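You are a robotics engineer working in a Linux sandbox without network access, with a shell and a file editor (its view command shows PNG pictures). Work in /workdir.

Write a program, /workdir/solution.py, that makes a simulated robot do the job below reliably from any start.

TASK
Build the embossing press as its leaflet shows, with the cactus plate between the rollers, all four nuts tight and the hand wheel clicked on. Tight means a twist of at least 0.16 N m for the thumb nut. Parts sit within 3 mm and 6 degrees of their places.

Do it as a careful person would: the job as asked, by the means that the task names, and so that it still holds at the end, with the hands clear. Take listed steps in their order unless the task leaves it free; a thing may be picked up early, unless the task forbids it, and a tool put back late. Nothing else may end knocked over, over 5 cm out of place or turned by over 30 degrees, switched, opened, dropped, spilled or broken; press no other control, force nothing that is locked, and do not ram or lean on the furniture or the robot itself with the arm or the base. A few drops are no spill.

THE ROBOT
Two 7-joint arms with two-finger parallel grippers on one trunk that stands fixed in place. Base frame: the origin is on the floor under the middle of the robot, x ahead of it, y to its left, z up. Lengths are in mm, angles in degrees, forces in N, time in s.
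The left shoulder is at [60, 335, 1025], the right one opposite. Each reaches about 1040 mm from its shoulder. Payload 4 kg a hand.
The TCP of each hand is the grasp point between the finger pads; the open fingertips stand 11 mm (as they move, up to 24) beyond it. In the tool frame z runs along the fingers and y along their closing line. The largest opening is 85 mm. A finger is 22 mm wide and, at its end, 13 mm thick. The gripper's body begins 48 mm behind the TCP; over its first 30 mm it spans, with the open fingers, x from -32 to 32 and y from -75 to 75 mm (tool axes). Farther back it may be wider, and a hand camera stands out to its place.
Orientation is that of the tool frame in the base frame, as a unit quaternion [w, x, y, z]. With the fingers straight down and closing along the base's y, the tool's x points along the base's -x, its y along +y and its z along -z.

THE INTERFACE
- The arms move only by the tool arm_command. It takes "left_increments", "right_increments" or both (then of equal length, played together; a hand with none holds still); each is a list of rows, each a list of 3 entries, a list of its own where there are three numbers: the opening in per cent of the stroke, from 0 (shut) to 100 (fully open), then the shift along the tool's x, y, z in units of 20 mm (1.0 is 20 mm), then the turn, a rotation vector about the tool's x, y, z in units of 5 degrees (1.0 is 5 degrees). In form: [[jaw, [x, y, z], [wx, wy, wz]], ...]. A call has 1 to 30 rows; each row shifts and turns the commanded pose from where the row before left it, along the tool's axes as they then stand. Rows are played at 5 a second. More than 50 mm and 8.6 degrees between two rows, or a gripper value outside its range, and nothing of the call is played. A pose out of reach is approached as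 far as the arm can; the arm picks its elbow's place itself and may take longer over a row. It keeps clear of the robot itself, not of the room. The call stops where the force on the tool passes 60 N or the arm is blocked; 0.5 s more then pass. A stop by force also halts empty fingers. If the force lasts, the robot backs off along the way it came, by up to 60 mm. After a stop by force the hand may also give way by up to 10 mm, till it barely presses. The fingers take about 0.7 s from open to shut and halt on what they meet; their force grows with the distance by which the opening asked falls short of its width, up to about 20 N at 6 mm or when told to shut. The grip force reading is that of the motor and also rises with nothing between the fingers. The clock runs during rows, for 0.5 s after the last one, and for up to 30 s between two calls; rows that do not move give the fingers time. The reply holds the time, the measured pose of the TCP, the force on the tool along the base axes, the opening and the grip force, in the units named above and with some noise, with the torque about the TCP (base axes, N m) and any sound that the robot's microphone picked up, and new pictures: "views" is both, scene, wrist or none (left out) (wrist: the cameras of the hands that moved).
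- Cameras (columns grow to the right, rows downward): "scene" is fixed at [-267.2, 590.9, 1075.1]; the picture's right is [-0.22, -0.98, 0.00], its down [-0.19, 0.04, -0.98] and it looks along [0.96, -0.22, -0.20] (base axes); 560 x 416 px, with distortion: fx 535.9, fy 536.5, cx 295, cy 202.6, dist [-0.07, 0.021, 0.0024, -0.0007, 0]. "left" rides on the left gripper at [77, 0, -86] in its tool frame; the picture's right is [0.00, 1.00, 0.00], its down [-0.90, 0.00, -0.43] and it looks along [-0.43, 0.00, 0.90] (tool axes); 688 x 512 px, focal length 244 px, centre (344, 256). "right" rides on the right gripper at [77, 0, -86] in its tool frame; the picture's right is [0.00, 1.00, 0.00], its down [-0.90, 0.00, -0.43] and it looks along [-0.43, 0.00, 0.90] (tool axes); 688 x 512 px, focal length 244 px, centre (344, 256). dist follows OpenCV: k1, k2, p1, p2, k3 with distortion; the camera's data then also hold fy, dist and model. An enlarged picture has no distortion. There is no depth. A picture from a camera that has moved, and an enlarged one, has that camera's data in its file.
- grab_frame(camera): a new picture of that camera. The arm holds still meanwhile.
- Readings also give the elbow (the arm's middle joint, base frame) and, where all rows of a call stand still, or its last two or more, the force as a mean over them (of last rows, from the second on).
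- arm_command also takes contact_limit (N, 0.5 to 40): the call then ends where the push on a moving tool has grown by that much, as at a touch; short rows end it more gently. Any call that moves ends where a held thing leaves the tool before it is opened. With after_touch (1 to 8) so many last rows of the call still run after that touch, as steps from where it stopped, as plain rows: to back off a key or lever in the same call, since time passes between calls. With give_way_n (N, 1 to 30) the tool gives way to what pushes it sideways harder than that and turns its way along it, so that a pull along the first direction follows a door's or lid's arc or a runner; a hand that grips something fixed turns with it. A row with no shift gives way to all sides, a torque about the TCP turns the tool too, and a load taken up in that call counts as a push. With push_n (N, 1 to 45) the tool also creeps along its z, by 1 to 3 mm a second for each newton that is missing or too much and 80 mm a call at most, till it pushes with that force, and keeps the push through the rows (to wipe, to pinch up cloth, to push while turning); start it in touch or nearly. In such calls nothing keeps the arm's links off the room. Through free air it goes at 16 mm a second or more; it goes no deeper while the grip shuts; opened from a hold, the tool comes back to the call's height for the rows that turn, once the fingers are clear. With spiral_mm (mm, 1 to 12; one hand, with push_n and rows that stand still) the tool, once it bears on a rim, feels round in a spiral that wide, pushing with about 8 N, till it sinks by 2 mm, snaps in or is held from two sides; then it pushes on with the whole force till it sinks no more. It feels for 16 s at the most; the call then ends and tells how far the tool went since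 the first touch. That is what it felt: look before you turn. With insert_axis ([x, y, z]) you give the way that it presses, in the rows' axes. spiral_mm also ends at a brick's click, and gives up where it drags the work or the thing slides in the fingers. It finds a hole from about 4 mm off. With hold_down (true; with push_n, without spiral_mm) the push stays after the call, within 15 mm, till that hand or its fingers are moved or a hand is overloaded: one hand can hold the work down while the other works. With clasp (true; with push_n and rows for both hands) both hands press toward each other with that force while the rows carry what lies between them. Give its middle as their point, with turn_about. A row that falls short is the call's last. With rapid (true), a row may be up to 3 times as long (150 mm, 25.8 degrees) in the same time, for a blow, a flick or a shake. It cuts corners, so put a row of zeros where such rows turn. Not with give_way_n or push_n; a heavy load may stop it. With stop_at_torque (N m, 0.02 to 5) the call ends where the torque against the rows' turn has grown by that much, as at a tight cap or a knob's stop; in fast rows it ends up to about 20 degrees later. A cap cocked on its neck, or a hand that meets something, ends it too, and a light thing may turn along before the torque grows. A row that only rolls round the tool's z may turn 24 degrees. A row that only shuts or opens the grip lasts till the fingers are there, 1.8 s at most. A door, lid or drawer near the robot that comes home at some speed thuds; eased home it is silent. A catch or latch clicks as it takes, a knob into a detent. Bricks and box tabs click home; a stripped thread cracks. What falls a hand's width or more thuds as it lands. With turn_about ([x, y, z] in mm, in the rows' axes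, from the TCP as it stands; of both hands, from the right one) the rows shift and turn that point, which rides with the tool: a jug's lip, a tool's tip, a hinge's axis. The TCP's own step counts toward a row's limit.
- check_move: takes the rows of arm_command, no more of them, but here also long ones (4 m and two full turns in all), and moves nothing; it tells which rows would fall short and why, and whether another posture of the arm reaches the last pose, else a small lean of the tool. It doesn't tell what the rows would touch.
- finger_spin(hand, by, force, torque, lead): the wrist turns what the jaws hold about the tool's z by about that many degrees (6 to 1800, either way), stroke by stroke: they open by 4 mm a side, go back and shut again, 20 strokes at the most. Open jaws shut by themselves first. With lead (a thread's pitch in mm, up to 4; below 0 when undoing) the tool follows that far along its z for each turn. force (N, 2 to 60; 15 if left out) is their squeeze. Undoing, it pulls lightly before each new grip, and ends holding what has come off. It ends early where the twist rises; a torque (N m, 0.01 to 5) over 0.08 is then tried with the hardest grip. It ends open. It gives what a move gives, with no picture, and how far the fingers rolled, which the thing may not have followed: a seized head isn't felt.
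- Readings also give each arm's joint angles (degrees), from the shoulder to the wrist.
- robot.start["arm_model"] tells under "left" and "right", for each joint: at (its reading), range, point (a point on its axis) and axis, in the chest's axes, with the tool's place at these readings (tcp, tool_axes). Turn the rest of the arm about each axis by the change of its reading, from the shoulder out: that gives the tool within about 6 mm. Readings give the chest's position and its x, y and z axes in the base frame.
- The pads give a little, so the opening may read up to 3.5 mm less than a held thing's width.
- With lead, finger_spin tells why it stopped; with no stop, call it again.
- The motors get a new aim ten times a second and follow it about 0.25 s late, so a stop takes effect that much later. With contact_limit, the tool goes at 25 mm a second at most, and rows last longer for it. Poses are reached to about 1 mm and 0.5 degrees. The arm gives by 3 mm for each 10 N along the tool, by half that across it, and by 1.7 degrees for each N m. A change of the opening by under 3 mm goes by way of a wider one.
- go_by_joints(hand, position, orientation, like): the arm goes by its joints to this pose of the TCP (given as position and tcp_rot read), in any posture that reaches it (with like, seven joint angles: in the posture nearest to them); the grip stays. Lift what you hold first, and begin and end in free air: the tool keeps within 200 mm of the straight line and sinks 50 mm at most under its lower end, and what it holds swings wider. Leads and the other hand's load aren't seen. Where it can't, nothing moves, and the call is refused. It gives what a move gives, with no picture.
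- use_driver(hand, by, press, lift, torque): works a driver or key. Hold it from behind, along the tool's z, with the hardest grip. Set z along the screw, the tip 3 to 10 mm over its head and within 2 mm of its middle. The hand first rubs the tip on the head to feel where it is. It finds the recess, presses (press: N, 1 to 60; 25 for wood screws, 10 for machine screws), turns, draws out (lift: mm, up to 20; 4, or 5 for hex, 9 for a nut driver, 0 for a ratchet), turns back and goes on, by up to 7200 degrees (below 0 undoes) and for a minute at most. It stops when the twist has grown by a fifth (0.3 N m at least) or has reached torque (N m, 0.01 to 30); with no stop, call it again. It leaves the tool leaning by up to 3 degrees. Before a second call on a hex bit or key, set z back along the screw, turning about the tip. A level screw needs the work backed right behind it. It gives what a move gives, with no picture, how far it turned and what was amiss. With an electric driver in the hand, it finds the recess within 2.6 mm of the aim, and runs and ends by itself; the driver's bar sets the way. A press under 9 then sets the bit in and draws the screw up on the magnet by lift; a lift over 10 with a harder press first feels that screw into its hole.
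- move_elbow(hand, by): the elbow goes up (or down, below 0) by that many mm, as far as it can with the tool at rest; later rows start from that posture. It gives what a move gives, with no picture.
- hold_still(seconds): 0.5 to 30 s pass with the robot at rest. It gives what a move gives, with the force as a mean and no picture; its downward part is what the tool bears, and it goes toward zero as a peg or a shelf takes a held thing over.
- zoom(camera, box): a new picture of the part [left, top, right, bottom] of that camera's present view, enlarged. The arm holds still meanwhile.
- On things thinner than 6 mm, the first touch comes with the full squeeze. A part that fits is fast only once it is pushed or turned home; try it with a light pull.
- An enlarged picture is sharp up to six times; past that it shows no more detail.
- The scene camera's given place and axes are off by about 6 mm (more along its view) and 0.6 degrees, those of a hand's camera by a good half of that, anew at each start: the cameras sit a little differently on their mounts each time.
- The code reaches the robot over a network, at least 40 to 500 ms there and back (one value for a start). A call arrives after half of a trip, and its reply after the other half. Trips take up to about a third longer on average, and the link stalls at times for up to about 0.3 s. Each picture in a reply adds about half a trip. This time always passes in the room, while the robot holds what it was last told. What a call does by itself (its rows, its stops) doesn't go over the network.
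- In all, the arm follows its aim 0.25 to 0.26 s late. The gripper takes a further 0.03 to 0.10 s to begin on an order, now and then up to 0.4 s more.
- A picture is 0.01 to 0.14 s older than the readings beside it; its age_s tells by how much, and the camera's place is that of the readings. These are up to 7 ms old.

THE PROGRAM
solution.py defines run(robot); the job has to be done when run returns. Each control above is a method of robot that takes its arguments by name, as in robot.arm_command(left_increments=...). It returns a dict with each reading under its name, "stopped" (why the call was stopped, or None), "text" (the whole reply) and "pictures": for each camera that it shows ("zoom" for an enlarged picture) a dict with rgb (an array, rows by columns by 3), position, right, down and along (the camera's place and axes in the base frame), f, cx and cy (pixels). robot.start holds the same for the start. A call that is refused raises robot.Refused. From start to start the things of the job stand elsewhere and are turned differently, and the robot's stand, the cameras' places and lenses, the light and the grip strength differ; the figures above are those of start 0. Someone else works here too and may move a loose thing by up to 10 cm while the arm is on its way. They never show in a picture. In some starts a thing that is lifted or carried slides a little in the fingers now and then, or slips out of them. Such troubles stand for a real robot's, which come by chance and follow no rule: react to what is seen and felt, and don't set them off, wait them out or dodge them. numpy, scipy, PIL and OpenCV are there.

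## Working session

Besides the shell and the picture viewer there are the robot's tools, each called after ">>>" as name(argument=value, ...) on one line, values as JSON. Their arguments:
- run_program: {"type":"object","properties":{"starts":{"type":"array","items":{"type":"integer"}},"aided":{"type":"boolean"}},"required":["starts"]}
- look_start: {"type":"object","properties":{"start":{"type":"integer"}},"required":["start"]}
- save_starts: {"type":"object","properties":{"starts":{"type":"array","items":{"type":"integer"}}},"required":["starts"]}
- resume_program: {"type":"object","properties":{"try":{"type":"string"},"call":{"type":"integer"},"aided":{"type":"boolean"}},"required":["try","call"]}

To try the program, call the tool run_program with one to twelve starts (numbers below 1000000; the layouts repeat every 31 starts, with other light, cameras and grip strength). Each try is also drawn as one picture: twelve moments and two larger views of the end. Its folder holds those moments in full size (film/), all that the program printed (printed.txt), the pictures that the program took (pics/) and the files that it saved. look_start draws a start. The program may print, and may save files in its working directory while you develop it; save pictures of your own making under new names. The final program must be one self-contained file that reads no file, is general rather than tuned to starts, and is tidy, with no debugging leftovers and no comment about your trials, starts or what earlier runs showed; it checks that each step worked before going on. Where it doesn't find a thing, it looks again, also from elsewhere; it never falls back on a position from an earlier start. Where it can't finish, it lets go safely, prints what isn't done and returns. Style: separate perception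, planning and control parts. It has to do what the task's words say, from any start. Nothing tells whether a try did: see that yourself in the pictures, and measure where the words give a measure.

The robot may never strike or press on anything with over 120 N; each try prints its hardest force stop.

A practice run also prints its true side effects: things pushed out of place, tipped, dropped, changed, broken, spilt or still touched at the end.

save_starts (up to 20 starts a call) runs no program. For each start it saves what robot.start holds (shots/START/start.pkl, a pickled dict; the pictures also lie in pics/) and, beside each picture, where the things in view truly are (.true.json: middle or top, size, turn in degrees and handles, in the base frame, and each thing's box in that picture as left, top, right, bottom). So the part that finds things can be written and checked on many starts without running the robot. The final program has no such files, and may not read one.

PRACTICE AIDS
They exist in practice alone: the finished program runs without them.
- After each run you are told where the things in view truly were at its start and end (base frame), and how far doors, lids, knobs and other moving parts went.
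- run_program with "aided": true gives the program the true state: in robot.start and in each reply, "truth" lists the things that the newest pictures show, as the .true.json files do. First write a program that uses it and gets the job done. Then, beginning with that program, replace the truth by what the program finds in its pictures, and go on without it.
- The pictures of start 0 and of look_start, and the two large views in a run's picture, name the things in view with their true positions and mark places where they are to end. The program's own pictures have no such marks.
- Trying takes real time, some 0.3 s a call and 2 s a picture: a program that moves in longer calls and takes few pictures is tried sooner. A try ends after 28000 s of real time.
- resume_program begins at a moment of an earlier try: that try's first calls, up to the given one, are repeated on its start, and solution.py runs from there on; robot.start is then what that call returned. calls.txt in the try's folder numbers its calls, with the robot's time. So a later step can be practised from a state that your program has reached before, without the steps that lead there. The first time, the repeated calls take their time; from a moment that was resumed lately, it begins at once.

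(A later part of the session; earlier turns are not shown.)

```bash
cd /workdir && cat src/30_scene.py
```

```text
# ======================================================================================
# Perception: what lies where
# ======================================================================================

def ramp(values, low, high):
    return np.clip((values - low) / (high - low), 0, 1).astype(np.float32)


def blur(image, sigma):
    return cv2.GaussianBlur(image, (0, 0), sigma)


def grown(mask, pixels):
    return cv2.dilate(mask, np.ones((2 * round(pixels) + 1,) * 2, np.uint8))


def depth_within(mask):
    return cv2.distanceTransform(np.asarray(mask, np.uint8), cv2.DIST_L2, 3)


def opened(mask, radius):
    """What is left of a mask when all that is thinner than a disc is taken away."""
    return depth_within(depth_within(mask) < radius) <= radius


def closed(mask, radius):
    return ~opened(~mask, radius)


def chroma(view):
    """How much redder and bluer than green each pixel is, and how bright it is, all as logarithms."""
    log = np.log(blur(view.rgb.astype(np.float32), 1.0) + 4)
    return log[..., ::2] - log[..., 1:2], log[..., 1]


def grey_tint(tints, light, candidates, guess, within):
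    """The tint that the grey bench has in a picture, near a guess, and the pixels that were taken for it."""
    grey = (abs(tints - guess).max(2) < within) & (candidates > 0)
    if grey.sum() < 2000:
        return guess, np.ones_like(grey)
    plain = grey & (light >= np.percentile(light[grey][::7], 40))
    return np.median(tints[plain][::7], axis=0), grey


class Colours:
    """For each colour of the kit, how much each pixel of a view looks like it beside the grey bench."""

    def __init__(self, view, bench):
        tints, light = chroma(view)
        neutral, grey = grey_tint(tints, light, bench, view.tint, 0.11)
        red, blue = np.moveaxis(tints - neutral, 2, 0)
        light = light - self.bench_light(view, light, grey & (abs(blue - red) < 0.06))
        tint = np.maximum(abs(red), abs(blue))
        self.green = ramp(np.maximum(red, blue), -0.08, -0.16)
        self.masks = {
            "gold": ramp(blue, -0.33, -0.45) * ramp(red, 0.04, 0.1) * ramp(red, 0.62, 0.52),
            "wood": ramp(blue, -0.11, -0.17) * ramp(blue, -0.45, -0.35) * ramp(red, 0.09, 0.13) * ramp(red, 0.36, 0.28),
            "red": ramp(red, 0.4, 0.55) * ramp(blue, 0.1, 0.0) * ramp(blue, -0.5, -0.35),
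            "black": ramp(light, -0.75, -1.05) * ramp(tint, 0.3, 0.2),
            "slate": ramp(light, -0.1, -0.25) * ramp(light, -1.2, -0.95) * ramp(blue - red, 0.02, 0.07) * ramp(tint, 0.2, 0.15),
            "steel": ramp(light, -0.9, -0.6) * ramp(tint, 0.16, 0.11),
            "bare": ramp(abs(light), 0.45, 0.3) * ramp(tint, 0.09, 0.06),
            "cream": np.maximum(ramp(light + 3 * (red - blue), 0.25, 0.4) * ramp(tint, 0.19, 0.15), self.green),
        }
        dx, dy = (cv2.Sobel(view.log, cv2.CV_32F, *order) / 8 for order in ((1, 0), (0, 1)))
        xx, yy, xy = (np.einsum("ijk,ijk->ij", a, b) for a, b in ((dx, dx), (dy, dy), (dx, dy)))
        self.grain = np.dstack([xx - yy, 2 * xy]) / (xx + yy + 0.03 ** 2)[..., None]

    @staticmethod
    def bench_light(view, light, grey):
        """The bare bench's brightness all over the picture, shade included."""
        cell = 16
        small = np.where(grey, light, np.nan)[cell // 2::cell, cell // 2::cell]
        reach = int(np.clip(65 / view.bench_pixel / cell, 3, 14))
        padded = np.pad(small, reach, constant_values=np.nan)
        windows = np.sort(np.lib.stride_tricks.sliding_window_view(padded, (2 * reach + 1,) * 2)
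                          .reshape(*small.shape, -1), axis=2)
        counts = np.isfinite(windows).sum(2, keepdims=True)
        local = np.take_along_axis(windows, (0.6 * counts).astype(int), 2)[..., 0]
        local = np.where(counts[..., 0] > 5, local, np.median(light[grey] if grey.any() else light))
        return cv2.resize(blur(local.astype(np.float32), 1.0), tuple(view.size))


def find_leaflets(views):
    """The leaflets in their row at the back, found by the step from grey to white at their feet and sides."""
    def evidence(height, inside, *outside):
        """For each cell, how clearly the paper begins at a height on a leaflet that has its foot there."""
        steps = []
        for view in views:
            points = feet + (0, 0.577 * height, height)
            light = [view.sample(view.log, points + offset, np.nan).min(2) for offset in (inside, *outside)]
            step = ramp(light[0] - np.max(light[1:], 0), 0.03, 0.22) - 0.3
            steps.append(np.where(view.sample(view.clear, points) > 0.9, step, np.nan))
        return np.nansum(steps, 0) / np.maximum(np.isfinite(steps).sum(0), 1)

    cell, half = 3.0, 70
    xs, ys = np.meshgrid(np.arange(-1100, 600, cell), np.arange(125, 230, cell))
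    feet = np.stack([xs, ys, 0 * xs], -1)
    score = 2 * cv2.blur(evidence(0, 3 * Y, -3 * Y, -12 * Y), (2 * half + 1, 1))
    for sign, height in itertools.product(SIGNS, range(10, 90, 15)):
        score += np.roll(evidence(height, 4 * sign * X, -4 * sign * X, -9 * sign * X), sign * half, axis=1) / 6
    score[xs + half * cell > BENCH_RIGHT] = 0
    leaflets = []
    while score.max() > 0.3:
        peak = np.unravel_index(score.argmax(), score.shape)
        edges = max((fit(LEAFLET.shape, pose(feet[peak]) @ turn(Z, yaw), views, (8, 5, 3), (5, 4, 0.1, 0.1, 0.1, 2))
                     for yaw in (0, -3, 3)), key=lambda found: found.support)
        note("   leaflet", show(edges.place), score[peak], edges.support)
        leaflets += [edges.place] if edges.support > 0.55 else []
        score[(abs(xs - xs[peak]) < 2 * half * cell) | (ys > ys[peak] + 12)] = 0
    return leaflets


def resting_turns(kind, rest):
    """The orientations in which to look for a thing that rests in a certain way."""
    low, high = kind.headings
    if kind.round_axis is not None and abs(kind.round_axis @ rest) > 0.5:
        high = low + 1
    elif kind is PLATE or any(abs(axis @ rest) > 0.5 for axis in kind.flips):
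        high = low + 180
    step = float(np.clip(400 / kind.radius, 3, 15))
    return [rotation(a * Z) @ upright(rest) for a in np.arange(low, high, step)]


def match(kind, view, layers, seed, height, turns):
    """Slides the thing's outline, at each orientation, over the picture round a pixel.

    The layers hold the thing's colour and the direction of the picture's edges. Gives pairs of a
    score and a pose, the best first.
    """
    origin = view.cast(seed, height)
    scale = min(1.0, view.pixel_size(origin) / max(0.9, kind.radius / 36))
    half = int(1.2 * kind.radius / view.pixel_size(origin) * scale) + 5
    slide = half * 2 // 3
    side = 2 * (half + slide) + 1
    warp = np.array([[3 * scale, 0, 0], [0, 3 * scale, 0]], float)
    warp[:, 2] = 3 * (half + slide - seed * scale) + 1
    window = cv2.warpAffine(layers, warp, (3 * side,) * 2, borderValue=(0.45, 0, 0))
    window = cv2.resize(window, (side, side), interpolation=cv2.INTER_AREA)
    window[..., 1:] = 2 * blur(window[..., 1:], 1.0)
    found = []
    for axes in turns:
        place = pose(origin, axes)
        polygons = [(polygon - seed) * scale + half for polygon in view.outline(kind.shape, place, kind.colour)]
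        inside = paint(polygons, (2 * half + 1,) * 2)
        rim = (grown(inside, 4) - grown(inside, 1)) * (kind.colour != "steel")
        template = np.zeros((*inside.shape, 3), np.float32)
        template[..., 0] = 0.7 * inside / (inside.sum() + 1) - 0.3 * rim / (rim.sum() + 1)
        points, tangents = kind.shape.edges(apply(inverse(place), view.eye))
        pixels = view.project(apply(place, points))
        dx, dy = unit(view.project(apply(place, points + 0.1 * tangents)) - pixels).T
        u, v = np.clip(np.round((pixels - seed) * scale + half), 0, 2 * half).astype(int).T
        np.add.at(template[..., 1:], (v, u), np.stack([dy * dy - dx * dx, -2 * dx * dy], 1) * 0.6 / (len(u) + 1))
        _, score, _, peak = cv2.minMaxLoc(cv2.matchTemplate(window, template, cv2.TM_CCORR))
        found.append((score, pose(view.cast(seed + (np.array(peak) - slide) / scale, origin[2]), axes)))
    return sorted(found, key=lambda pair: -pair[0])


@dataclass(eq=False)
class Thing:
    """A thing at a place. The score tells how well the pictures bear it out, and pixel how sharp they were."""
    kind: Kind
    place: np.ndarray
    score: float = 1.0
    pixel: float = 0.0
    failures: int = 0

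    @property
    def position(self):
        return self.place[:3, 3]

    @property
    def cloud(self):
        return apply(self.place, self.kind.shape.cloud)

    @property
    def face(self):
        """The one of its axes, either way round, that points most nearly up."""
        return max((sign * axis for axis in self.place[:3, :3].T for sign in SIGNS), key=lambda axis: axis[2])

    @property
    def is_on_edge(self):
        return self.kind is CAP_BAR and abs(self.place[2, 1]) > 0.94

    @property
    def is_suspect(self):
        return self.failures >= 2

    def is_at(self, place, distance, degrees):
        apart = difference(self.kind.nearest(self.place, place), place)
        return apart[0] < distance and apart[1] < degrees

    def lies_on(self, other):
        """Whether a part of this thing is right above the other."""
        local = apply(inverse(other.place), self.cloud)
        below = apply(inverse(other.place), other.position - 1e4 * Z)
        return other.kind.shape.hides(local, below, margin=-1.0).sum() > 5 and self.position[2] > other.position[2]


def by_score(thing):
    return thing.score


class Scene:
    """The press with the parts seated in it, the things found lying about, and a plan of the bench top."""

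    PASSABLE, GOOD = 0.5, 0.72
    CELL = 3.0

    def __init__(self):
        self.seated = {}
        self.things = []
        xs, ys = np.meshgrid(np.arange(-490, BENCH_RIGHT, self.CELL), np.arange(BENCH_FRONT, BENCH_BACK, self.CELL))
        self.cells = np.stack([xs, ys, 0 * xs], -1)
        self.bare = np.zeros(xs.shape, bool)
        self.wood = np.zeros(xs.shape, bool)

    def all(self, kind):
        return [thing for thing in self.things if thing.kind is kind]

    def loose_parts(self, but=None):
        return [thing for thing in self.things if thing.kind in PARTS and thing is not but]

    def everything(self):
        return [*self.seated.values(), *self.things]

    def solids(self, without=()):
        return [(FRAME, np.eye(4))] + [(thing.kind.shape, thing.place) for thing in self.everything() if thing not in without]

    def solid_clouds(self, without=()):
        return [apply(place, shape.cloud) for shape, place in self.solids(without)]

    def clouds(self, without=()):
        """Points on all that stands on the bench. Where tall things haven't been found yet, they fill the room."""
        clouds = self.solid_clouds(without)
        clouds += [self.cells[self.wood] + height * Z for height in (3, 11)]
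        leaflets = [leaflet.position[0] for leaflet in self.all(LEAFLET)]
        unknown = [(UNKNOWN_LEFT, self.all(BOARD)), (UNKNOWN_BACK_LEFT, min(leaflets, default=0) < -400),
                   (UNKNOWN_BACK, max(leaflets, default=-400) > -400)]
        return clouds + [shape.cloud for shape, found in unknown if not found]

    def hidden(self, points, eye, without=()):
        """The share of the points that things hide from an eye."""
        hidden = np.zeros(len(points), bool)
        for shape, place in self.solids(without):
            if shape in (FRAME, LEAFLET.shape, BOARD.shape):
                hidden |= shape.hides(apply(inverse(place), points), apply(inverse(place), eye))
        return hidden.mean()

    def free_spots(self, radius, without=()):
        """Well-spaced points of bare bench with so much room round them, each with the room that it has."""
        free = np.pad(self.bare & ~self.wood, 1)
        for shape, place in self.solids(without):
            outline = cv2.convexHull(((apply(place, shape.corners) - self.cells[0, 0])[:, :2] / self.CELL + 1).astype(np.float32))
            free &= paint([outline[:, 0]], free.shape[::-1]) == 0
        room = depth_within(free)[1:-1, 1:-1] * self.CELL
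        spots = []
        while room.max() > radius:
            peak = np.unravel_index(room.argmax(), room.shape)
            spots.append((self.cells[peak], room[peak]))
            room[np.linalg.norm(self.cells - self.cells[peak], axis=2) < 30] = 0
        return spots

    def blockers(self, views, point, radius):
        """The solids that may hide something round a point."""
        def in_the_way(view, corners):
            pixels, reach = view.project(corners) - view.project(point), radius / view.pixel_size(point)
            return (pixels.max(0) > -reach).all() and (pixels.min(0) < reach).all()

        return [(shape, place) for shape, place in self.solids()
                if any(in_the_way(view, apply(place, shape.corners)) for view in views)]

    def bench_pixels(self, view):
        """The pixels that show the bench top or what lies on it."""
        pixels = np.stack(np.meshgrid(*[np.arange(0, n, 4) + 1.5 for n in view.size]), -1)
        x, y, _ = np.moveaxis(view.cast(pixels, 0), 2, 0)
        on_top = (x > self.cells[0, 0, 0]) & (x < BENCH_RIGHT) & (y > BENCH_FRONT + 3) & (y < BENCH_BACK)
        mask = cv2.resize(on_top.astype(np.float32), tuple(view.size), interpolation=cv2.INTER_NEAREST) * view.clear
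        return mask * (1 - covered(view, [(LEAFLET.shape, leaflet.place) for leaflet in self.all(LEAFLET)]))

    def cast_of(self, views):
        """The colour cast of the camera that took some wide views of the bench."""
        return np.median([grey_tint(*chroma(view), self.bench_pixels(view), np.zeros(2), 0.22)[0] for view in views], axis=0)

    def colours(self, view):
        if view.colours is None:
            view.colours = Colours(view, self.bench_pixels(view))
        return view.colours

    def fill(self, kind, place, view, blockers):
        """How much of the thing's outline has its colour, and what share of it the view can show."""
        polygons = view.outline(kind.shape, place, kind.colour)
        low, high = np.vstack(polygons).min(0), np.vstack(polygons).max(0)
        stride = (high - low).max() / 24 + 1e-6
        rows, columns = np.nonzero(paint([(polygon - low) / stride for polygon in polygons], (25, 25)))
        points = view.cast(low + stride * np.stack([columns, rows], 1), place[2, 3])
        colour = view.sample(self.colours(view).masks[kind.colour], points)
        shown = view.sample(view.clear, points) > 0.9
        for shape, other in blockers:
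            local = inverse(other)
            shown &= (colour > 0.5) | ~shape.hides(apply(local, points), apply(local, view.eye), margin=0.5)
        return float(colour[shown].sum() / (shown.sum() + 1e-6)), float(shown.mean())

    def has_room(self, thing):
        """Whether a thing could be where it is without sinking into the bench or the press."""
        points = thing.cloud[::5]
        press = self.solids(self.things) if length(thing.position[:2]) < 130 + thing.kind.radius else []
        sunk = sum(shape.encloses(apply(inverse(place), points), 2).mean() for shape, place in press)
        return sunk < 0.08 and thing.kind.lowest(thing.place) > -2.5

    def rated(self, kind, guess, views, reaches, slack, blockers):
        result = fit(kind.shape, guess, views, reaches, slack, blockers=blockers)
        fills, shown = np.array([self.fill(kind, result.place, view, blockers) for view in views]).T
        fill = fills @ shown / (shown.sum() + 1e-6)
        thing = Thing(kind, result.place, pixel=views[0].pixel_size(result.place[:3, 3]))
        thing.score = result.support * min(1.0, fill / 0.75) * min(1.0, 0.5 + shown.max()) * self.has_room(thing)
        return thing

    def lying(self, kind, guess, views, blockers):
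        """Fits a thing that rests in one of its usual ways, if the guess is near one."""
        rests = sorted(kind.rests, key=lambda rest: abs(guess[2, 3] - rest[1]))
        for (up, height), same in itertools.product(rests, kind.symmetries):
            axis = (guess @ same)[:3, :3] @ up
            if angle(axis, Z) < 9 and abs(guess[2, 3] - height) < 4:
                start = pose(views[0].slide(guess[:3, 3], height), rotation(swing(axis, Z)) @ guess[:3, :3])
                return self.rated(kind, start, views, (max(3, kind.radius / 10), 2, 1), LEVEL, blockers)
        return None

    def leaning(self, kind, guess, views, blockers):
        """Fits a thing at any height and tilt near the guess."""
        reaches = (max(4, kind.radius / 9), 3, 1.5, 1)
        best = self.rated(kind, guess, views, reaches, FREE, blockers)
        axes = [unit(axis * [1, 1, 0]) for axis in kind.squared(guess)[:3, :3].T if abs(axis[2]) < 0.6]
        for degrees, enough in ((0, 0.88), (14, 0.88), (30, 0.82), (48, 0.78))[:2 + len(views)]:
            for lean in [sign * degrees * axis for axis in axes for sign in SIGNS] if degrees else [0 * Z]:
                if best.score > enough:
                    return best
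                start = pose(guess[:3, 3], rotation(lean) @ guess[:3, :3])
                floor = start[2, 3] - kind.lowest(start) + (0 if degrees else 12)
                start[:3, 3] = views[0].slide(start[:3, 3], max(floor, start[2, 3] * (kind.lowest(guess) > 25)))
                best = max(best, self.rated(kind, start, views, reaches, FREE, blockers), key=by_score)
        return best

    def locate(self, kind, guess, views, flat=None):
        """Fits a thing near a guess, as resting in a usual way unless the pictures speak against it."""
        blockers = self.blockers(views, guess[:3, 3], 1.3 * kind.radius)
        best = flat = flat or self.lying(kind, guess, views, blockers)
        if not flat or kind is not BOARD and flat.score < (0.93 if kind in (FEED_TABLE, PLATE, CAP_BAR) else 0.8):
            free = self.leaning(kind, flat.place if flat else guess, views, blockers)
            flat = max(filter(None, (flat, self.lying(kind, free.place, views, blockers))), key=by_score, default=None)
            best = flat if flat and flat.score > free.score - (0.05 if len(views) > 1 else 0.12) else free
        if kind.near_flip is not None:
            slack = LEVEL if best is flat else FREE
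            flipped = self.rated(kind, kind.squared(best.place) @ turn(kind.near_flip, 180), views, (3, 2, 1), slack, blockers)
            bias = {NUT: 0.1, BLOCK: 0.05}.get(kind, 0) * round(best.place[2, 2])
            best = flipped if flipped.score > best.score + bias else best
        best.place = moved(best.place, max(0.0, -kind.lowest(best.place)) * Z)
        return best

    def seeds(self, kind, view, anywhere):
        """Yields pixels near which an unknown thing of the kind may lie, with the layers for matching."""
        colours, pixel = self.colours(view), view.bench_pixel
        bench, tried = self.bench_pixels(view), np.zeros(view.size[::-1], np.uint8)
        known = None
        for _ in range(12):
            if known != len(self.things):
                known = len(self.things)
                alike = [(thing.kind.shape, thing.place) for thing in self.everything()
                         if kind.colour in thing.kind.shape.colours or thing.kind is BOARD and kind is not FEED_TABLE]
                free = bench * (1 - grown(covered(view, alike), 1.5 / pixel))
                colour = colours.masks[kind.colour] * free
                patches = colour > 0.5
                if kind is STEEL_ROLLER and anywhere:
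                    patches &= closed(patches & (np.linalg.norm(colours.grain, axis=2) > 0.4), 16 / pixel)
                elif kind is STEEL_ROLLER:
                    patches &= closed(colours.masks["wood"] > 0.5, 20 / pixel)
                patches = opened(closed(patches, (20 if kind is BOARD else 3) / pixel), kind.girth / 2 / pixel)
                if not patches.any():
                    return
                weight = cv2.blur(cv2.blur(patches.astype(np.float32), (round(kind.radius / pixel),) * 2), (9, 9)) * patches
                unknown = np.maximum(covered(view, self.solids()), 1 - view.clear) * (colour < 0.5)
                layers = np.dstack([colour + 0.45 * unknown, colours.grain * free[..., None]])
            _, strength, _, seed = cv2.minMaxLoc(weight * (1 - tried))
            if strength < 0.15:
                return
            cv2.circle(tried, seed, round(0.9 * kind.radius / pixel), 1, -1)
            yield np.array(seed, float), layers

    def search(self, kind, views, anywhere=False):
        """Adds the things of a kind that the first view shows and that aren't known yet.

        They are looked for on the bench and in their holders or, with anywhere, also on top of the press.
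        """
        for seed, layers in self.seeds(kind, views[0], anywhere):
            floors = [floor for floor in PRESS_FLOORS if (abs(views[0].cast(seed, floor)[:2]) < (115, 70)).all()]
            found = [self.find_on(floor, kind, views, layers, seed) for floor in [0] + floors * anywhere]
            best = max(filter(None, found), key=by_score, default=None)
            if best and best.score > 0.25:
                self.add(self.locate(kind, best.place, views, best))

    def find_on(self, floor, kind, views, layers, seed):
        """The best fit of a thing that rests on a floor at some height, near a pixel of the first view; or None."""
        best = None
        for up, height in kind.rests:
            found = match(kind, views[0], layers, seed, floor + height, resting_turns(kind, up))
            blockers = self.blockers(views, found[0][1][:3, 3], 1.3 * kind.radius)
            for score, guess in found[:2]:
                if score > max(0.6, found[0][0] - 0.04):
                    thing = (self.rated(kind, guess, views, (9, 5, 3, 1.5, 1), FREE, blockers) if floor
                             else self.lying(kind, guess, views, blockers))
                    best = thing if best is None or thing.score > best.score + 0.05 else best
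            note("   seed", kind.name, seed, floor, round(found[0][0], 2), best and round(best.score, 2))
            if found[0][0] < 0.45 or best and best.score > self.GOOD:
                break
        return best

    def add(self, new):
        """Enters a thing unless a better-founded one of its colour takes its room; worse ones are dropped."""
        rivals = [thing for thing in self.things if thing.kind.colour == new.kind.colour
                  and length(thing.position - new.position) < 0.9 * min(thing.kind.radius, new.kind.radius)]
        if new.score > self.PASSABLE and all(thing.score < new.score for thing in rivals):
            note("   new", new.kind.name, show(new.place), round(new.score, 2))
            self.things = [thing for thing in self.things if thing not in rivals] + [new]

    def review(self, thing, views):
        """Corrects a known thing by new views that show it well enough. A doubtful one is taken off the list
        and given back, so that a search may find something better there."""
        self.things.remove(thing)
        blockers = self.blockers(views, thing.position, 1.3 * thing.kind.radius)
        fills, shown = np.array([self.fill(thing.kind, thing.place, view, blockers) for view in views]).T
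        sharper = views[0].pixel_size(thing.position) < 1.3 * thing.pixel
        if shown.min() > 0.6 and (sharper or fills.max() < 0.6 or thing.score < self.GOOD):
            again = self.locate(thing.kind, thing.place, views) if fills.max() > 0.3 else Thing(thing.kind, thing.place, 0.0)
            note("   review", thing.kind.name, show(again.place), round(thing.score, 2), round(again.score, 2), fills)
            if len(views) > 1 or again.score > thing.score - 0.1 or again.score < 0.8 * self.PASSABLE:
                thing.place, thing.score, thing.pixel = again.place, again.score, again.pixel
            if thing.score < self.GOOD:
                return thing
        self.things.append(thing)
        return None

    def chart(self, views):
        """Enters in the plan where the views show bare bench and where a wooden holder."""
        wood, through = np.zeros((2, *self.wood.shape), bool)
        for view in views:
            masks = self.colours(view).masks
            bench = self.bench_pixels(view) * (1 - grown(covered(view, self.solids()), 2 / view.bench_pixel))
            seen = {name: opened(masks[name] * bench > 0.5, 2.5 / view.bench_pixel).astype(np.float32)
                    for name in ("bare", "wood")}
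            self.bare |= view.sample(seen["bare"], self.cells) > 0.5
            wood |= view.sample(seen["wood"], self.cells + 8 * Z) > 0.5
            through |= view.sample(seen["bare"], self.cells + 5 * Z) > 0.5
        self.wood = (self.wood | wood) & ~through

    def update(self, views, sought=None):
        """Checks the known parts against new views, drops those that have gone, and adds new ones.

        A kind that is sought is looked for first, and also where it isn't usually found. A thing that
        has failed again and again may be a false one, and doesn't keep others of its kind off the list.
        """
        for kind in sorted(PARTS, key=lambda kind: kind is not sought):
            doubtful = [self.review(thing, views) for thing in self.all(kind)]
            room = kind.count - sum(step.kind is kind for step in self.seated)
            room += sum(thing.is_suspect for thing in self.all(kind))
            if sum(thing.score > self.GOOD for thing in self.all(kind)) < room:
                self.search(kind, views, anywhere=kind is sought)
            for thing in filter(None, doubtful):
                self.add(thing)
            surplus = sorted(self.all(kind), key=lambda thing: -thing.score)[room:]
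            self.things = [thing for thing in self.things if thing not in surplus]
        self.chart(views)

    def right_way_round(self, plate, views):
        """The plate's pose with the cacti's tops toward its +y: their arms are on that side of its middle line."""
        u, v = np.meshgrid(np.arange(-84, 85.0), np.arange(-22, 23.0))
        points = apply(plate.place, np.stack([u, v, 0 * u + 3], -1))
        green = sum(view.sample(self.colours(view).green * view.clear, points) for view in views)
        arms = (abs(abs(u) - 80) < 3) | (abs(abs(u) - 54) < 3)
        balance = (green * arms * np.sign(v) * (abs(abs(v) - 7) < 5)).sum() / (green[arms].sum() + 1)
        note("plate balance", balance, green.sum())
        return plate.place if balance > 0 else plate.place @ turn(Z, 180)

    def recheck(self, thing, view):
        """Fits the thing to one more view, near its known place and at the known height and tilt."""
        slack = (4, 4, 0.3, 0.3, 0.3, 3)
        return fit(thing.kind.shape, thing.place, [view], (5, 2.5, 1), slack, blockers=self.solids([thing]))

    def press_offset(self, view, extra):
        """Where a view shows the press, which should be at the origin. extra are solids that may hide it."""
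        found = fit(FRAME, np.eye(4), [view], (4, 2, 1), PRESS_SLACK, blockers=self.solids()[1:] + extra)
        note("press", show(found.place), found.support, found.count)
        return found.place if found.support > 0.35 and found.count >= 25 else np.eye(4)

    def shows_seated(self, step, view):
        """Whether a view of the press shows a step's part in its seat; None where it shows too little of it."""
        seat = self.press_offset(view, [(step.kind.shape, step.seat)]) @ step.seat
        blockers = self.solids([self.seated.get(step)])
        seen = fit(step.kind.shape, seat, [view], (4, 2, 1), SEAT_SLACK, blockers=blockers)
        distance, degrees = difference(seat, seen.place)
        note("SEAT", step.name, show(inverse(seat) @ seen.place), seen.support, seen.count)
        return seen.support > 0.5 and distance < 5 and degrees < 7 if seen.count > 20 else None

    def measure_seated(self, step, views):
        """Corrects the place of a seated part that is free to slide, by views of the press. Gives the part."""
        part = self.seated[step]
        for view in views:
            view.pose = inverse(self.press_offset(view, [])) @ view.pose
        seen = fit(step.kind.shape, step.seat, views, (9, 5, 2.5, 1.5, 1), LEVEL, blockers=self.solids([part]))
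        note("MEASURED", step.name, show(seen.place), seen.support, seen.count)
        if seen.support > 0.5:
            part.place, part.score = seen.place, seen.support
        return part
```

```bash
cd /workdir && cat src/40_planning.py src/65_lookout.py
```

```text
# ======================================================================================
# Planning: reach, clearance and paths
# ======================================================================================

UPPER_ARM, FOREARM, HAND = 421.0, 314.4, 309.5
JOINT_RADIUS = 62.0
LIFT = 30.0
WALLS = np.array([[-1, 0, 0, BENCH_RIGHT - 4], [0, -1, 0, BENCH_BACK - 4]])


def links(shoulder, joints):
    """The poses of the elbow, the wrist and the tool at these joint angles."""
    azimuth, lean, swivel, flex, twist, bend, roll = joints
    elbow = shoulder @ turn(Z, azimuth) @ turn(Y, lean) @ turn(Z, swivel) @ shift(z=UPPER_ARM)
    wrist = elbow @ turn(Y, flex) @ shift(z=FOREARM) @ turn(Z, twist)
    return elbow, wrist, wrist @ turn(Y, bend) @ shift(z=HAND) @ turn(Z, 180 + roll)


class Posture:
    """How an arm stands, elbow up, with its tool at a pose or at each of a stack of poses.

    spare tells how far it is from its nearest limit; below 0 the pose is out of reach.
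    """

    def __init__(self, shoulder, tool):
        tool = inverse(shoulder) @ tool
        fingers = tool[..., :3, 2]
        wrist = tool[..., :3, 3] - HAND * fingers
        stretch, azimuth = np.linalg.norm(wrist, axis=-1), heading(wrist)
        along = (UPPER_ARM ** 2 - FOREARM ** 2 + stretch ** 2) / (2 * stretch)
        lean = angle(wrist, Z) - np.degrees(np.arccos(np.minimum(along / UPPER_ARM, 1)))
        elbow = UPPER_ARM * (np.sin(np.radians(lean))[..., None] * level(azimuth) + np.cos(np.radians(lean))[..., None] * Z)
        forearm, sideways = unit(wrist - elbow), level(azimuth + 90)
        twist = arctan(dot(fingers, sideways), dot(fingers, np.cross(sideways, forearm)))
        bend = angle(forearm, fingers)
        self.roll = -arctan(dot(forearm, tool[..., :3, 1]), dot(forearm, tool[..., :3, 0]))
        self.joints = np.stack([azimuth, lean, 0 * lean, angle(elbow, forearm), twist, bend, self.roll], -1)
        self.spare = np.min([(729 - stretch) / 2.6, (stretch - 290) / 2, 111 - bend, bend - 20, 125 - abs(twist),
                             163 - abs(self.roll), 120 - abs(azimuth)], 0)


class Obstacles:
    """What a hand has to keep clear of: the walls, and things given by points on their surfaces."""

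    def __init__(self, clouds):
        points = np.vstack([np.zeros((0, 3)), *clouds])
        self.points = points[points[:, 2].argsort()]
        self.heights = self.points[:, 2].copy()

    def near(self, point, radius, above=-np.inf):
        return Obstacles([self.points[(np.linalg.norm(self.points - point, axis=1) < radius) & (self.heights > above)]])

    def clearance(self, tool, boxes, limit):
        """The least distance, up to a limit, from boxes given in the tool's axes to a thing or a wall."""
        places, halves = (np.array(column) for column in zip(*boxes))
        centres, axes = places[:, :3, 3], places[:, :3, :3]
        planes = np.vstack([WALLS, (0, 0, 1, 0)]) @ tool
        gaps = (planes[:, 3] + centres @ planes[:, :3].T - (abs(planes[:, :3] @ axes) * halves[:, None]).sum(2)).min(0)
        extents = (abs(axes) * halves[:, None]).sum(2) + limit
        local = apply(inverse(tool), self.points[self.heights.searchsorted(gaps[-1] - limit):])
        for k, (low, high) in enumerate(zip((centres - extents).min(0), (centres + extents).max(0))):
            local = local[(local[:, k] > low) & (local[:, k] < high)]
        box, point = np.nonzero((abs(local - centres[:, None]) < extents[:, None]).all(2))
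        beyond = abs(np.einsum("ij,ijk->ik", local[point] - centres[box], axes[box])) - halves[box]
        distances = np.linalg.norm(np.maximum(beyond, 0), axis=1) + np.minimum(beyond.max(1), 0)
        return float(min(gaps[:-1].min(), distances.min(initial=limit)))


def height_over_bench(tool, boxes):
    """How far the lowest of the boxes is above the bench, for a tool pose or a stack of them."""
    up = tool[..., 2, :3]
    return tool[..., 2, 3] + np.min([up @ place[:3, 3] - abs(up @ place[:3, :3]) @ half for place, half in boxes], 0)


def bones(shoulder, joints):
    """Points along an arm, from its shoulder to its tool."""
    points = [link[:3, 3] for link in (shoulder, *links(shoulder, joints))]
    return np.vstack([np.linspace(a, b, 6) for a, b in itertools.pairwise(points)])


def arm_room(arm, joints):
    """How clear an arm's elbow and wrist are of the walls, and its links of the trunk and the resting arm."""
    points = bones(arm.shoulder, joints)
    walls = (points[[5, 11]] @ WALLS[:, :3].T + WALLS[:, 3]).min() - JOINT_RADIUS
    return min(walls, np.linalg.norm(points[:, None] - arm.beside, axis=2).min() - 2 * JOINT_RADIUS)


def held_box(kind, hold):
    """A box round a thing in the hand; hold is the thing's pose in the tool's axes."""
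    low, high = kind.shape.corners.min(0), kind.shape.corners.max(0)
    return hold @ pose((low + high) / 2), (high - low) / 2


def lift_for(thing, obstacles):
    """The straight move that lifts a thing clear: upward, and aslant where something overhangs it."""
    def room(way):
        box = [held_box(thing.kind, np.eye(4))]
        return min(above.clearance(moved(thing.place, share * way), box, 4.0) for share in np.linspace(0.25, 1, 7))

    above = obstacles.near(thing.position, thing.kind.radius + 60, thing.position[2] + 3)
    ways = [LIFT * Z] + [LIFT * Z + aside * level(a) for aside in (7, 14, 24) for a in range(0, 360, 45)]
    return max(ways, key=lambda way: room(way) - 0.06 * length(way[:2]))


@dataclass
class Stop:
    """A pose of the tool on a route, with the arm's joint angles there."""
    tool: np.ndarray
    joints: np.ndarray


class Routes:
    """Finds a clear way for an arm to a goal, as low as may be, as a list of poses for moves by the joints.

    Near an end that has less room than the margin, so much room is enough. A load is kept over the bench.
    """

    MARGIN = 12.0
    OPEN_AIR = np.array([0, -70, 200])

    def __init__(self, arm, goal, obstacles):
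        self.arm, self.shoulder, self.boxes, self.obstacles = arm, arm.shoulder, arm.boxes, obstacles
        self.ends = Stop(arm.aim, arm.joints), Stop(goal, Posture(arm.shoulder, goal).joints)
        self.brink = min(BENCH_FRONT + 40, arm.aim[1, 3] - 20, goal[1, 3] - 20) if arm.load else -np.inf
        self.needs = [self.room(end) - 1.5 for end in self.ends]

    def first(self):
        """The first clear way, or None."""
        goal, hand = self.ends[1].tool, hand_boxes(round(self.arm.gap))
        if min(height_over_bench(goal, hand), self.obstacles.clearance(goal, hand, 1)) < -2:
            return None
        for tight, tools in itertools.product((80, np.inf), self.plain()):
            stops = [self.stop(tool) for tool in tools if min(difference(tool, end.tool)[0] for end in self.ends) > 5]
            way = [self.ends[0], *stops, self.ends[1]]
            if all(stops) and all(self.passable(*leg, tight) for leg in itertools.pairwise(way)):
                return [stop.tool for stop in way[1:]]
        way = self.explored()
        return way and [stop.tool for stop in self.shortened(way)[1:]]

    def stop(self, tool):
        posture = Posture(self.shoulder, tool)
        return Stop(tool, posture.joints) if posture.spare > -2 else None

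    def room(self, stop):
        return min(self.obstacles.clearance(stop.tool, self.boxes, self.MARGIN + 3),
                   height_over_bench(stop.tool, self.boxes), arm_room(self.arm, stop.joints))

    def passable(self, a, b, tight=np.inf):
        """Whether the joints can swing evenly from one stop to the other. The ends are tight within a distance."""
        errors = [stop.tool[:3, 3] - links(self.shoulder, stop.joints)[2][:3, 3] for stop in (a, b)]
        count = int(max(abs(b.joints - a.joints).max() / 6, difference(a.tool, b.tool)[0] / 14)) + 2
        for share in sorted(np.arange(1, count + 1) / count, key=lambda share: round(share * count) % 4):
            joints = a.joints + share * (b.joints - a.joints)
            tool = moved(links(self.shoulder, joints)[2], errors[0] + share * (errors[1] - errors[0]))
            needs = [need for end, need in zip(self.ends, self.needs) if length((tool - end.tool)[:3, 3]) < tight]
            sinks = tool[2, 3] < min(a.tool[2, 3], b.tool[2, 3]) - 45
            if sinks or tool[1, 3] < self.brink or self.room(Stop(tool, joints)) < min([self.MARGIN, *needs]):
                return False
        return True

    def lifted(self, tool, height):
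        """The pose raised to a height, and drawn in as far as the arm's reach needs."""
        tool = moved(tool, max(0.0, height - tool[2, 3]) * Z)
        inward = unit((self.shoulder - tool)[:3, 3] * [1, 1, 0])
        return moved(tool, 2.8 * max(0.0, 2 - Posture(self.shoulder, tool).spare) * inward)

    def plain(self):
        """Yields the poses between the ends of the plain ways: straight, lifted, and along the bench's front."""
        start, goal = (end.tool for end in self.ends)
        yield []
        for height in min(start[2, 3], goal[2, 3]) + np.array([25, 50, 85, 130, 190, 260]):
            first, last = self.lifted(start, height), self.lifted(goal, height)
            yield from ([first], [last], [first, last])
            out, back = (pose((np.clip(tool[0, 3], -260, 120), -40, height), tool[:3, :3]) for tool in (start, goal))
            for middle in ([out], [back], [out, back]):
                yield from (middle, [first, *middle, last])

    def explored(self):
        """A way made of short steps that grow at random from both ends toward open air till two meet, or None."""
        random = np.random.default_rng(0)
        trees = [[[end]] for end in self.ends]
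        for side in (0, 1) * 200:
            own, other = trees[side], trees[1 - side][-1]
            way = own[-1 - int(len(own) * random.random() ** 4)]
            tool = way[-1].tool
            step = 25 * unit(self.OPEN_AIR - tool[:3, 3]) + random.normal(0, 20, 3)
            stop = self.stop(pose(tool[:3, 3] + step, rotation(random.normal(0, 6, 3)) @ tool[:3, :3]))
            if stop and self.passable(way[-1], stop):
                own.append([*way, stop])
                if self.passable(stop, other[-1]):
                    return other + own[-1][::-1] if side else own[-1] + other[::-1]
        return None

    def shortened(self, way):
        if len(way) < 3:
            return way
        farthest = next((k for k in range(len(way) - 1, 1, -1) if self.passable(way[0], way[k], 250)), 1)
        return way[:1] + self.shortened(way[farthest:])


@functools.cache
def glances():
    """Directions from a camera to its target, each with tool axes that show the target above the fingers."""
    sights = [-Z] + [rotation(slant * level(a)) @ -Z for slant in (12, 24, 36, 48) for a in range(0, 360, 30)]
    turns = [CAMERA[:3, :3] @ rotation(bearing * Y) @ rotation(elevation * X)
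             for elevation, bearing in ((28, 0), (20, 0), (12, 0), (15, 30), (15, -30))]
    found = [(sight, pointing(sight, level(azimuth + 7)) @ rotation(90 * Z) @ camera.T)
             for sight in sights for azimuth in range(0, 360, 20) for camera in turns]
    return tuple(np.array(column) for column in zip(*found))


def viewpoints(arm, points, distance, obstacles, hidden, earlier=(), wish=None):
    """Yields tool poses from which the hand's camera sees the points, the most fitting first.

    hidden tells what share of the points things hide from an eye. The camera keeps away from the
    lines of sight of the earlier eyes. wish adds a cost for tool poses and their postures.
    """
    target = points.mean(0)
    sights, axes = glances()
    tools = pose(target - distance * sights - axes @ CAMERA[:3, 3], axes)
    cameras, posture = tools @ CAMERA, Posture(arm.shoulder, tools)
    right, down, depth = np.moveaxis((points - cameras[:, None, :3, 3]) @ cameras[:, :3, :3], 2, 0)
    lost = ((down > 0.09 * depth) | (down < -depth) | (abs(right) > 1.35 * depth)).mean(1)
    cost = (200 * lost + 0.6 * angle(sights, -Z) + 0.3 * angle(axes[:, :, 2], -Z) + 2 * np.maximum(0, 12 - posture.spare)
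            + abs(posture.joints - arm.joints).max(1) / 5 + (wish(tools, posture) if wish else 0))
    for eye in earlier:
        cost += 3 * np.maximum(0, 32 - angle(sights, unit(target - eye)))
    distinct, which = np.unique(sights, axis=0, return_inverse=True)
    cost += 150 * np.array([hidden(points, target - distance * sight) for sight in distinct])[which.ravel()]
    boxes = hand_boxes(FULL_GAP)
    usable = np.nonzero((posture.spare > 3) & (height_over_bench(tools, boxes) > 35))[0]
    for k in usable[cost[usable].argsort()][:600]:
        if arm_room(arm, posture.joints[k]) > 20 and obstacles.clearance(tools[k], boxes, 20) >= 20:
            yield tools[k]


def parking_poses(arm):
    """Poses that keep an idle arm out of the other's way, the most fitting first."""
    rated = []
    for azimuth in range(-70, 41, 10):
        direction = level(azimuth * arm.outward)
        tool = arm.shoulder @ pose(310 * direction + 60 * Z, pointing(-Z, direction))
        rated.append((-Obstacles([]).clearance(tool, hand_boxes(FULL_GAP), 110) - 0.2 * azimuth, azimuth, tool))
    return [tool for _, _, tool in sorted(rated)]


def rest_of_robot(other):
    """Points on the trunk and on the other arm at its rest."""
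    trunk = apply(other.base, np.linspace((0, 0, 900), (0, 0, 1400), 8))
    return np.vstack([trunk, bones(other.shoulder, Posture(other.shoulder, parking_poses(other)[0]).joints)])


# ======================================================================================
# Control: looking round
# ======================================================================================

ZONES = [((0, 10), (190, 145)), ((260, -20), (135, 115)), ((280, 190), (115, 130)),
         ((-300, -15), (170, 115)), ((-300, 190), (130, 140))]
BOARD_ZONE = ((-400, 0), (90, 115))
PRESS_TOP = np.array(list(itertools.product((-60, 60), (-48, 48), (30, 96))))


def patch(centre, half):
    """A grid of points over a level rectangle."""
    return np.array([(centre[0] + s * half[0], centre[1] + t * half[1], 0)
                     for s in (-1, -0.5, 0, 0.5, 1) for t in (-1, -0.5, 0, 0.5, 1)])


def around(thing, margin):
    """Points that take in a thing with a margin round it."""
    corners = thing.kind.shape.corners
    box = apply(thing.place, list(itertools.product(*zip(corners.min(0), corners.max(0)))))
    return box + margin * unit((box - thing.position) * [1, 1, 0])


class Lookout:
    """Takes the hands' cameras to where they are needed, and keeps the scene up to date."""

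    def __init__(self, robot):
        self.robot = robot
        self.scene = Scene()
        self.arms = [Arm(robot, side) for side in SHOULDERS]
        self.sightings = []

    def obstacles(self):
        return Obstacles(self.scene.clouds())

    def first_views(self):
        """Yields sets of views from where the robot stands: those of the start, then with the wrists rolled."""
        pictures = dict(self.robot.start["pictures"])
        for roll in (0, 70, -140):
            for arm in self.arms if roll else ():
                arm.move(arm.aim @ turn(Z, roll), contact_limit=6)
                pictures[arm.side] = self.robot.grab_frame(camera=arm.side)["pictures"][arm.side]
            overview = View(pictures["scene"], self.arms[0].base @ camera_pose(pictures["scene"]))
            yield [arm.view(pictures[arm.side]) for arm in self.arms] + [overview]

    def find_press(self):
        """Finds the frame roughly, and puts the arm that is nearer to it first."""
        for views in self.first_views():
            press = find_frame(views, self.arms[0].base)
            if press is not None:
                self.rebase(press)
                self.arms.sort(key=lambda arm: arm.distance(np.zeros(3)))
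                return
        raise Trouble("the press's frame can't be found")

    def rebase(self, press):
        for arm in self.arms:
            if not arm.calibrated:
                arm.rebase(press)
        for arm, other in itertools.permutations(self.arms):
            arm.beside = rest_of_robot(other)

    def engage(self, arm):
        """Gets the other arm out of the way, and makes sure that this one's camera is calibrated."""
        for other in self.arms:
            if other is not arm:
                self.park(other)
        if not arm.calibrated:
            self.calibrate(arm)

    def ready(self, arms):
        """Yields those of the arms that can be engaged, each when it is."""
        for arm in arms:
            try:
                self.engage(arm)
            except Trouble as trouble:
                print(trouble)
            else:
                yield arm

    def park(self, arm):
        if not arm.parked:
            if arm.load or not any(arm.travel(tool, self.obstacles()) for tool in parking_poses(arm)[:4]):
                raise Trouble(f"the {arm.side} arm finds no way to its rest")
            arm.parked = True

    def look(self, arm, points, distance, earlier=(), wish=None, frame=None):
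        """A view of the points, or None if the arm can't get one. The picture takes in the frame points too."""
        obstacles = self.obstacles()
        for tool in itertools.islice(viewpoints(arm, points, distance, obstacles, self.scene.hidden, earlier, wish), 8):
            if arm.travel(tool, obstacles):
                return arm.zoom(points if frame is None else frame)
        return None

    def calibrate(self, arm):
        """Finds the frame's pose, and the camera's seat and colour cast, from views of the frame at several rolls."""
        def wish(roll, side):
            def cost(tools, posture):
                cameras = tools @ CAMERA
                bearing = dot(unit(40 * Z - cameras[:, :3, 3]), cameras[:, :3, 0])
                return abs(posture.roll - roll) / 2 + 40 * abs(bearing - 0.5 * side)
            return cost

        eyes, top = [], apply(shift(z=40), patch((0, 0), (90, 45)))
        for distance in (240, 270, 220):
            if not self.arms[0].calibrated:
                view = self.look(arm, patch((0, 0), (150, 100)), distance + 60, eyes)
                press = view and find_frame([view], arm.base)
                self.rebase(np.eye(4) if press is None else press)
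            views, sense = [], 1 if arm.joints[6] > 0 else -1
            for roll, side in ((80, 0), (20, 1), (-20, -1), (-80, 0)):
                view = self.look(arm, top, distance, eyes[-1:], wish(sense * roll, side), FRAME.corners)
                if view:
                    views.append(view)
                    eyes.append(view.eye)
            if len(views) > 1:
                found = fit(FRAME, np.eye(4), views, (12, 8, 6, 4, 2, 1, 1), ON_BENCH, blockers=self.scene.solids()[1:],
                            calibrate=True)
                note("calibration", arm.side, self.scene.cast_of(views), show(found.place), show(found.mount), found.support, found.count)
                if found.support > 0.58:
                    self.rebase(found.place)
                    arm.mount, arm.tint, arm.calibrated = arm.mount @ found.mount, self.scene.cast_of(views), True
                    return
        raise Trouble(f"the {arm.side} camera gets no clear view of the frame")

    def glance(self, arm, points, distance, frame=None):
        """A view of the points from a side that they haven't been seen from, or None."""
        target = points.mean(0)
        earlier = [eye for eye, seen in self.sightings if length(seen - target) < 25]
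        view = self.look(arm, points, distance, earlier[-5:], frame=frame)
        if view:
            self.sightings.append((view.eye, target))
        return view

    def zone_view(self, centre, half, distance):
        arms = self.ready(arm for arm in self.arms if arm.distance(centre) < 1100)
        return next(filter(None, (self.glance(arm, patch(centre, half), distance) for arm in arms)), None)

    def survey(self):
        """Looks over the whole bench for the tall things and the parts."""
        self.engage(self.arms[0])
        views = []
        for zones in (ZONES, ZONES[2::2], ZONES[::2]):
            views += filter(None, (self.zone_view(*zone, 390) for zone in zones))
            leaflets = find_leaflets(views)
            if len(leaflets) >= LEAFLET.count:
                break
        self.scene.things += [Thing(LEAFLET, place) for place in leaflets]
        for view in views:
            self.scene.search(BOARD, [view])
        for _ in range(3):
            view = not self.scene.all(BOARD) and self.zone_view(*BOARD_ZONE, 390)
            if view:
                self.scene.search(BOARD, [view])
        for view in views:
            self.scene.update([view])
        note("survey", *[f"\n  {thing.kind.name} {show(thing.place)} {thing.score:.2f}" for thing in self.scene.things])

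    def hunt(self, kind, near):
        """Looks for a missing part, first round a point and then zone by zone; gives it, or None."""
        known = self.scene.all(kind)
        zones = sorted(ZONES, key=lambda zone: length(near[:2] - zone[0]))
        for centre, half in [(near[:2], (125, 125))] * 2 + zones * 2:
            view = self.zone_view(centre, half, 340)
            if view:
                self.scene.update([view], sought=kind)
                new = [thing for thing in self.scene.all(kind) if thing not in known]
                if new:
                    return max(new, key=by_score)
        return None

    def inspect(self, thing):
        """Looks closely at a thing from two sides. Gives it as it is found then, or None if it isn't there."""
        kind, point, thing.pixel = thing.kind, thing.position.copy(), np.inf
        for arm in self.ready(sorted(self.arms, key=lambda arm: max(arm.distance(point), 860))):
            views = [self.glance(arm, around(thing, 8), 150 + kind.radius, around(thing, 45)) for _ in range(2)]
            views = list(filter(None, views))
            if views:
                self.scene.update(views, sought=kind)
                found = min(self.scene.all(kind), key=lambda other: length(other.position - point), default=None)
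                if found is None or length(found.position - point) > kind.radius + 15:
                    return None
                if kind is PLATE:
                    found.place = self.scene.right_way_round(found, views)
                found.failures = max(found.failures, thing.failures)
                note("inspected", show(found.place), found.score)
                return found
        raise Trouble(f"no camera can be brought near the {kind.name}")

    def press_views(self):
        """Views of the press from three sides."""
        self.engage(self.arms[0])
        return list(filter(None, (self.glance(self.arms[0], PRESS_TOP, 220, FRAME.corners) for _ in range(3))))

    def missing_from_press(self, steps):
        """Those of the steps whose parts new views don't show in their seats."""
        views = self.press_views()
        verdicts = {step: {self.scene.shows_seated(step, view) for view in views} for step in steps}
        return [step for step in steps if False in verdicts[step] and True not in verdicts[step]]
```

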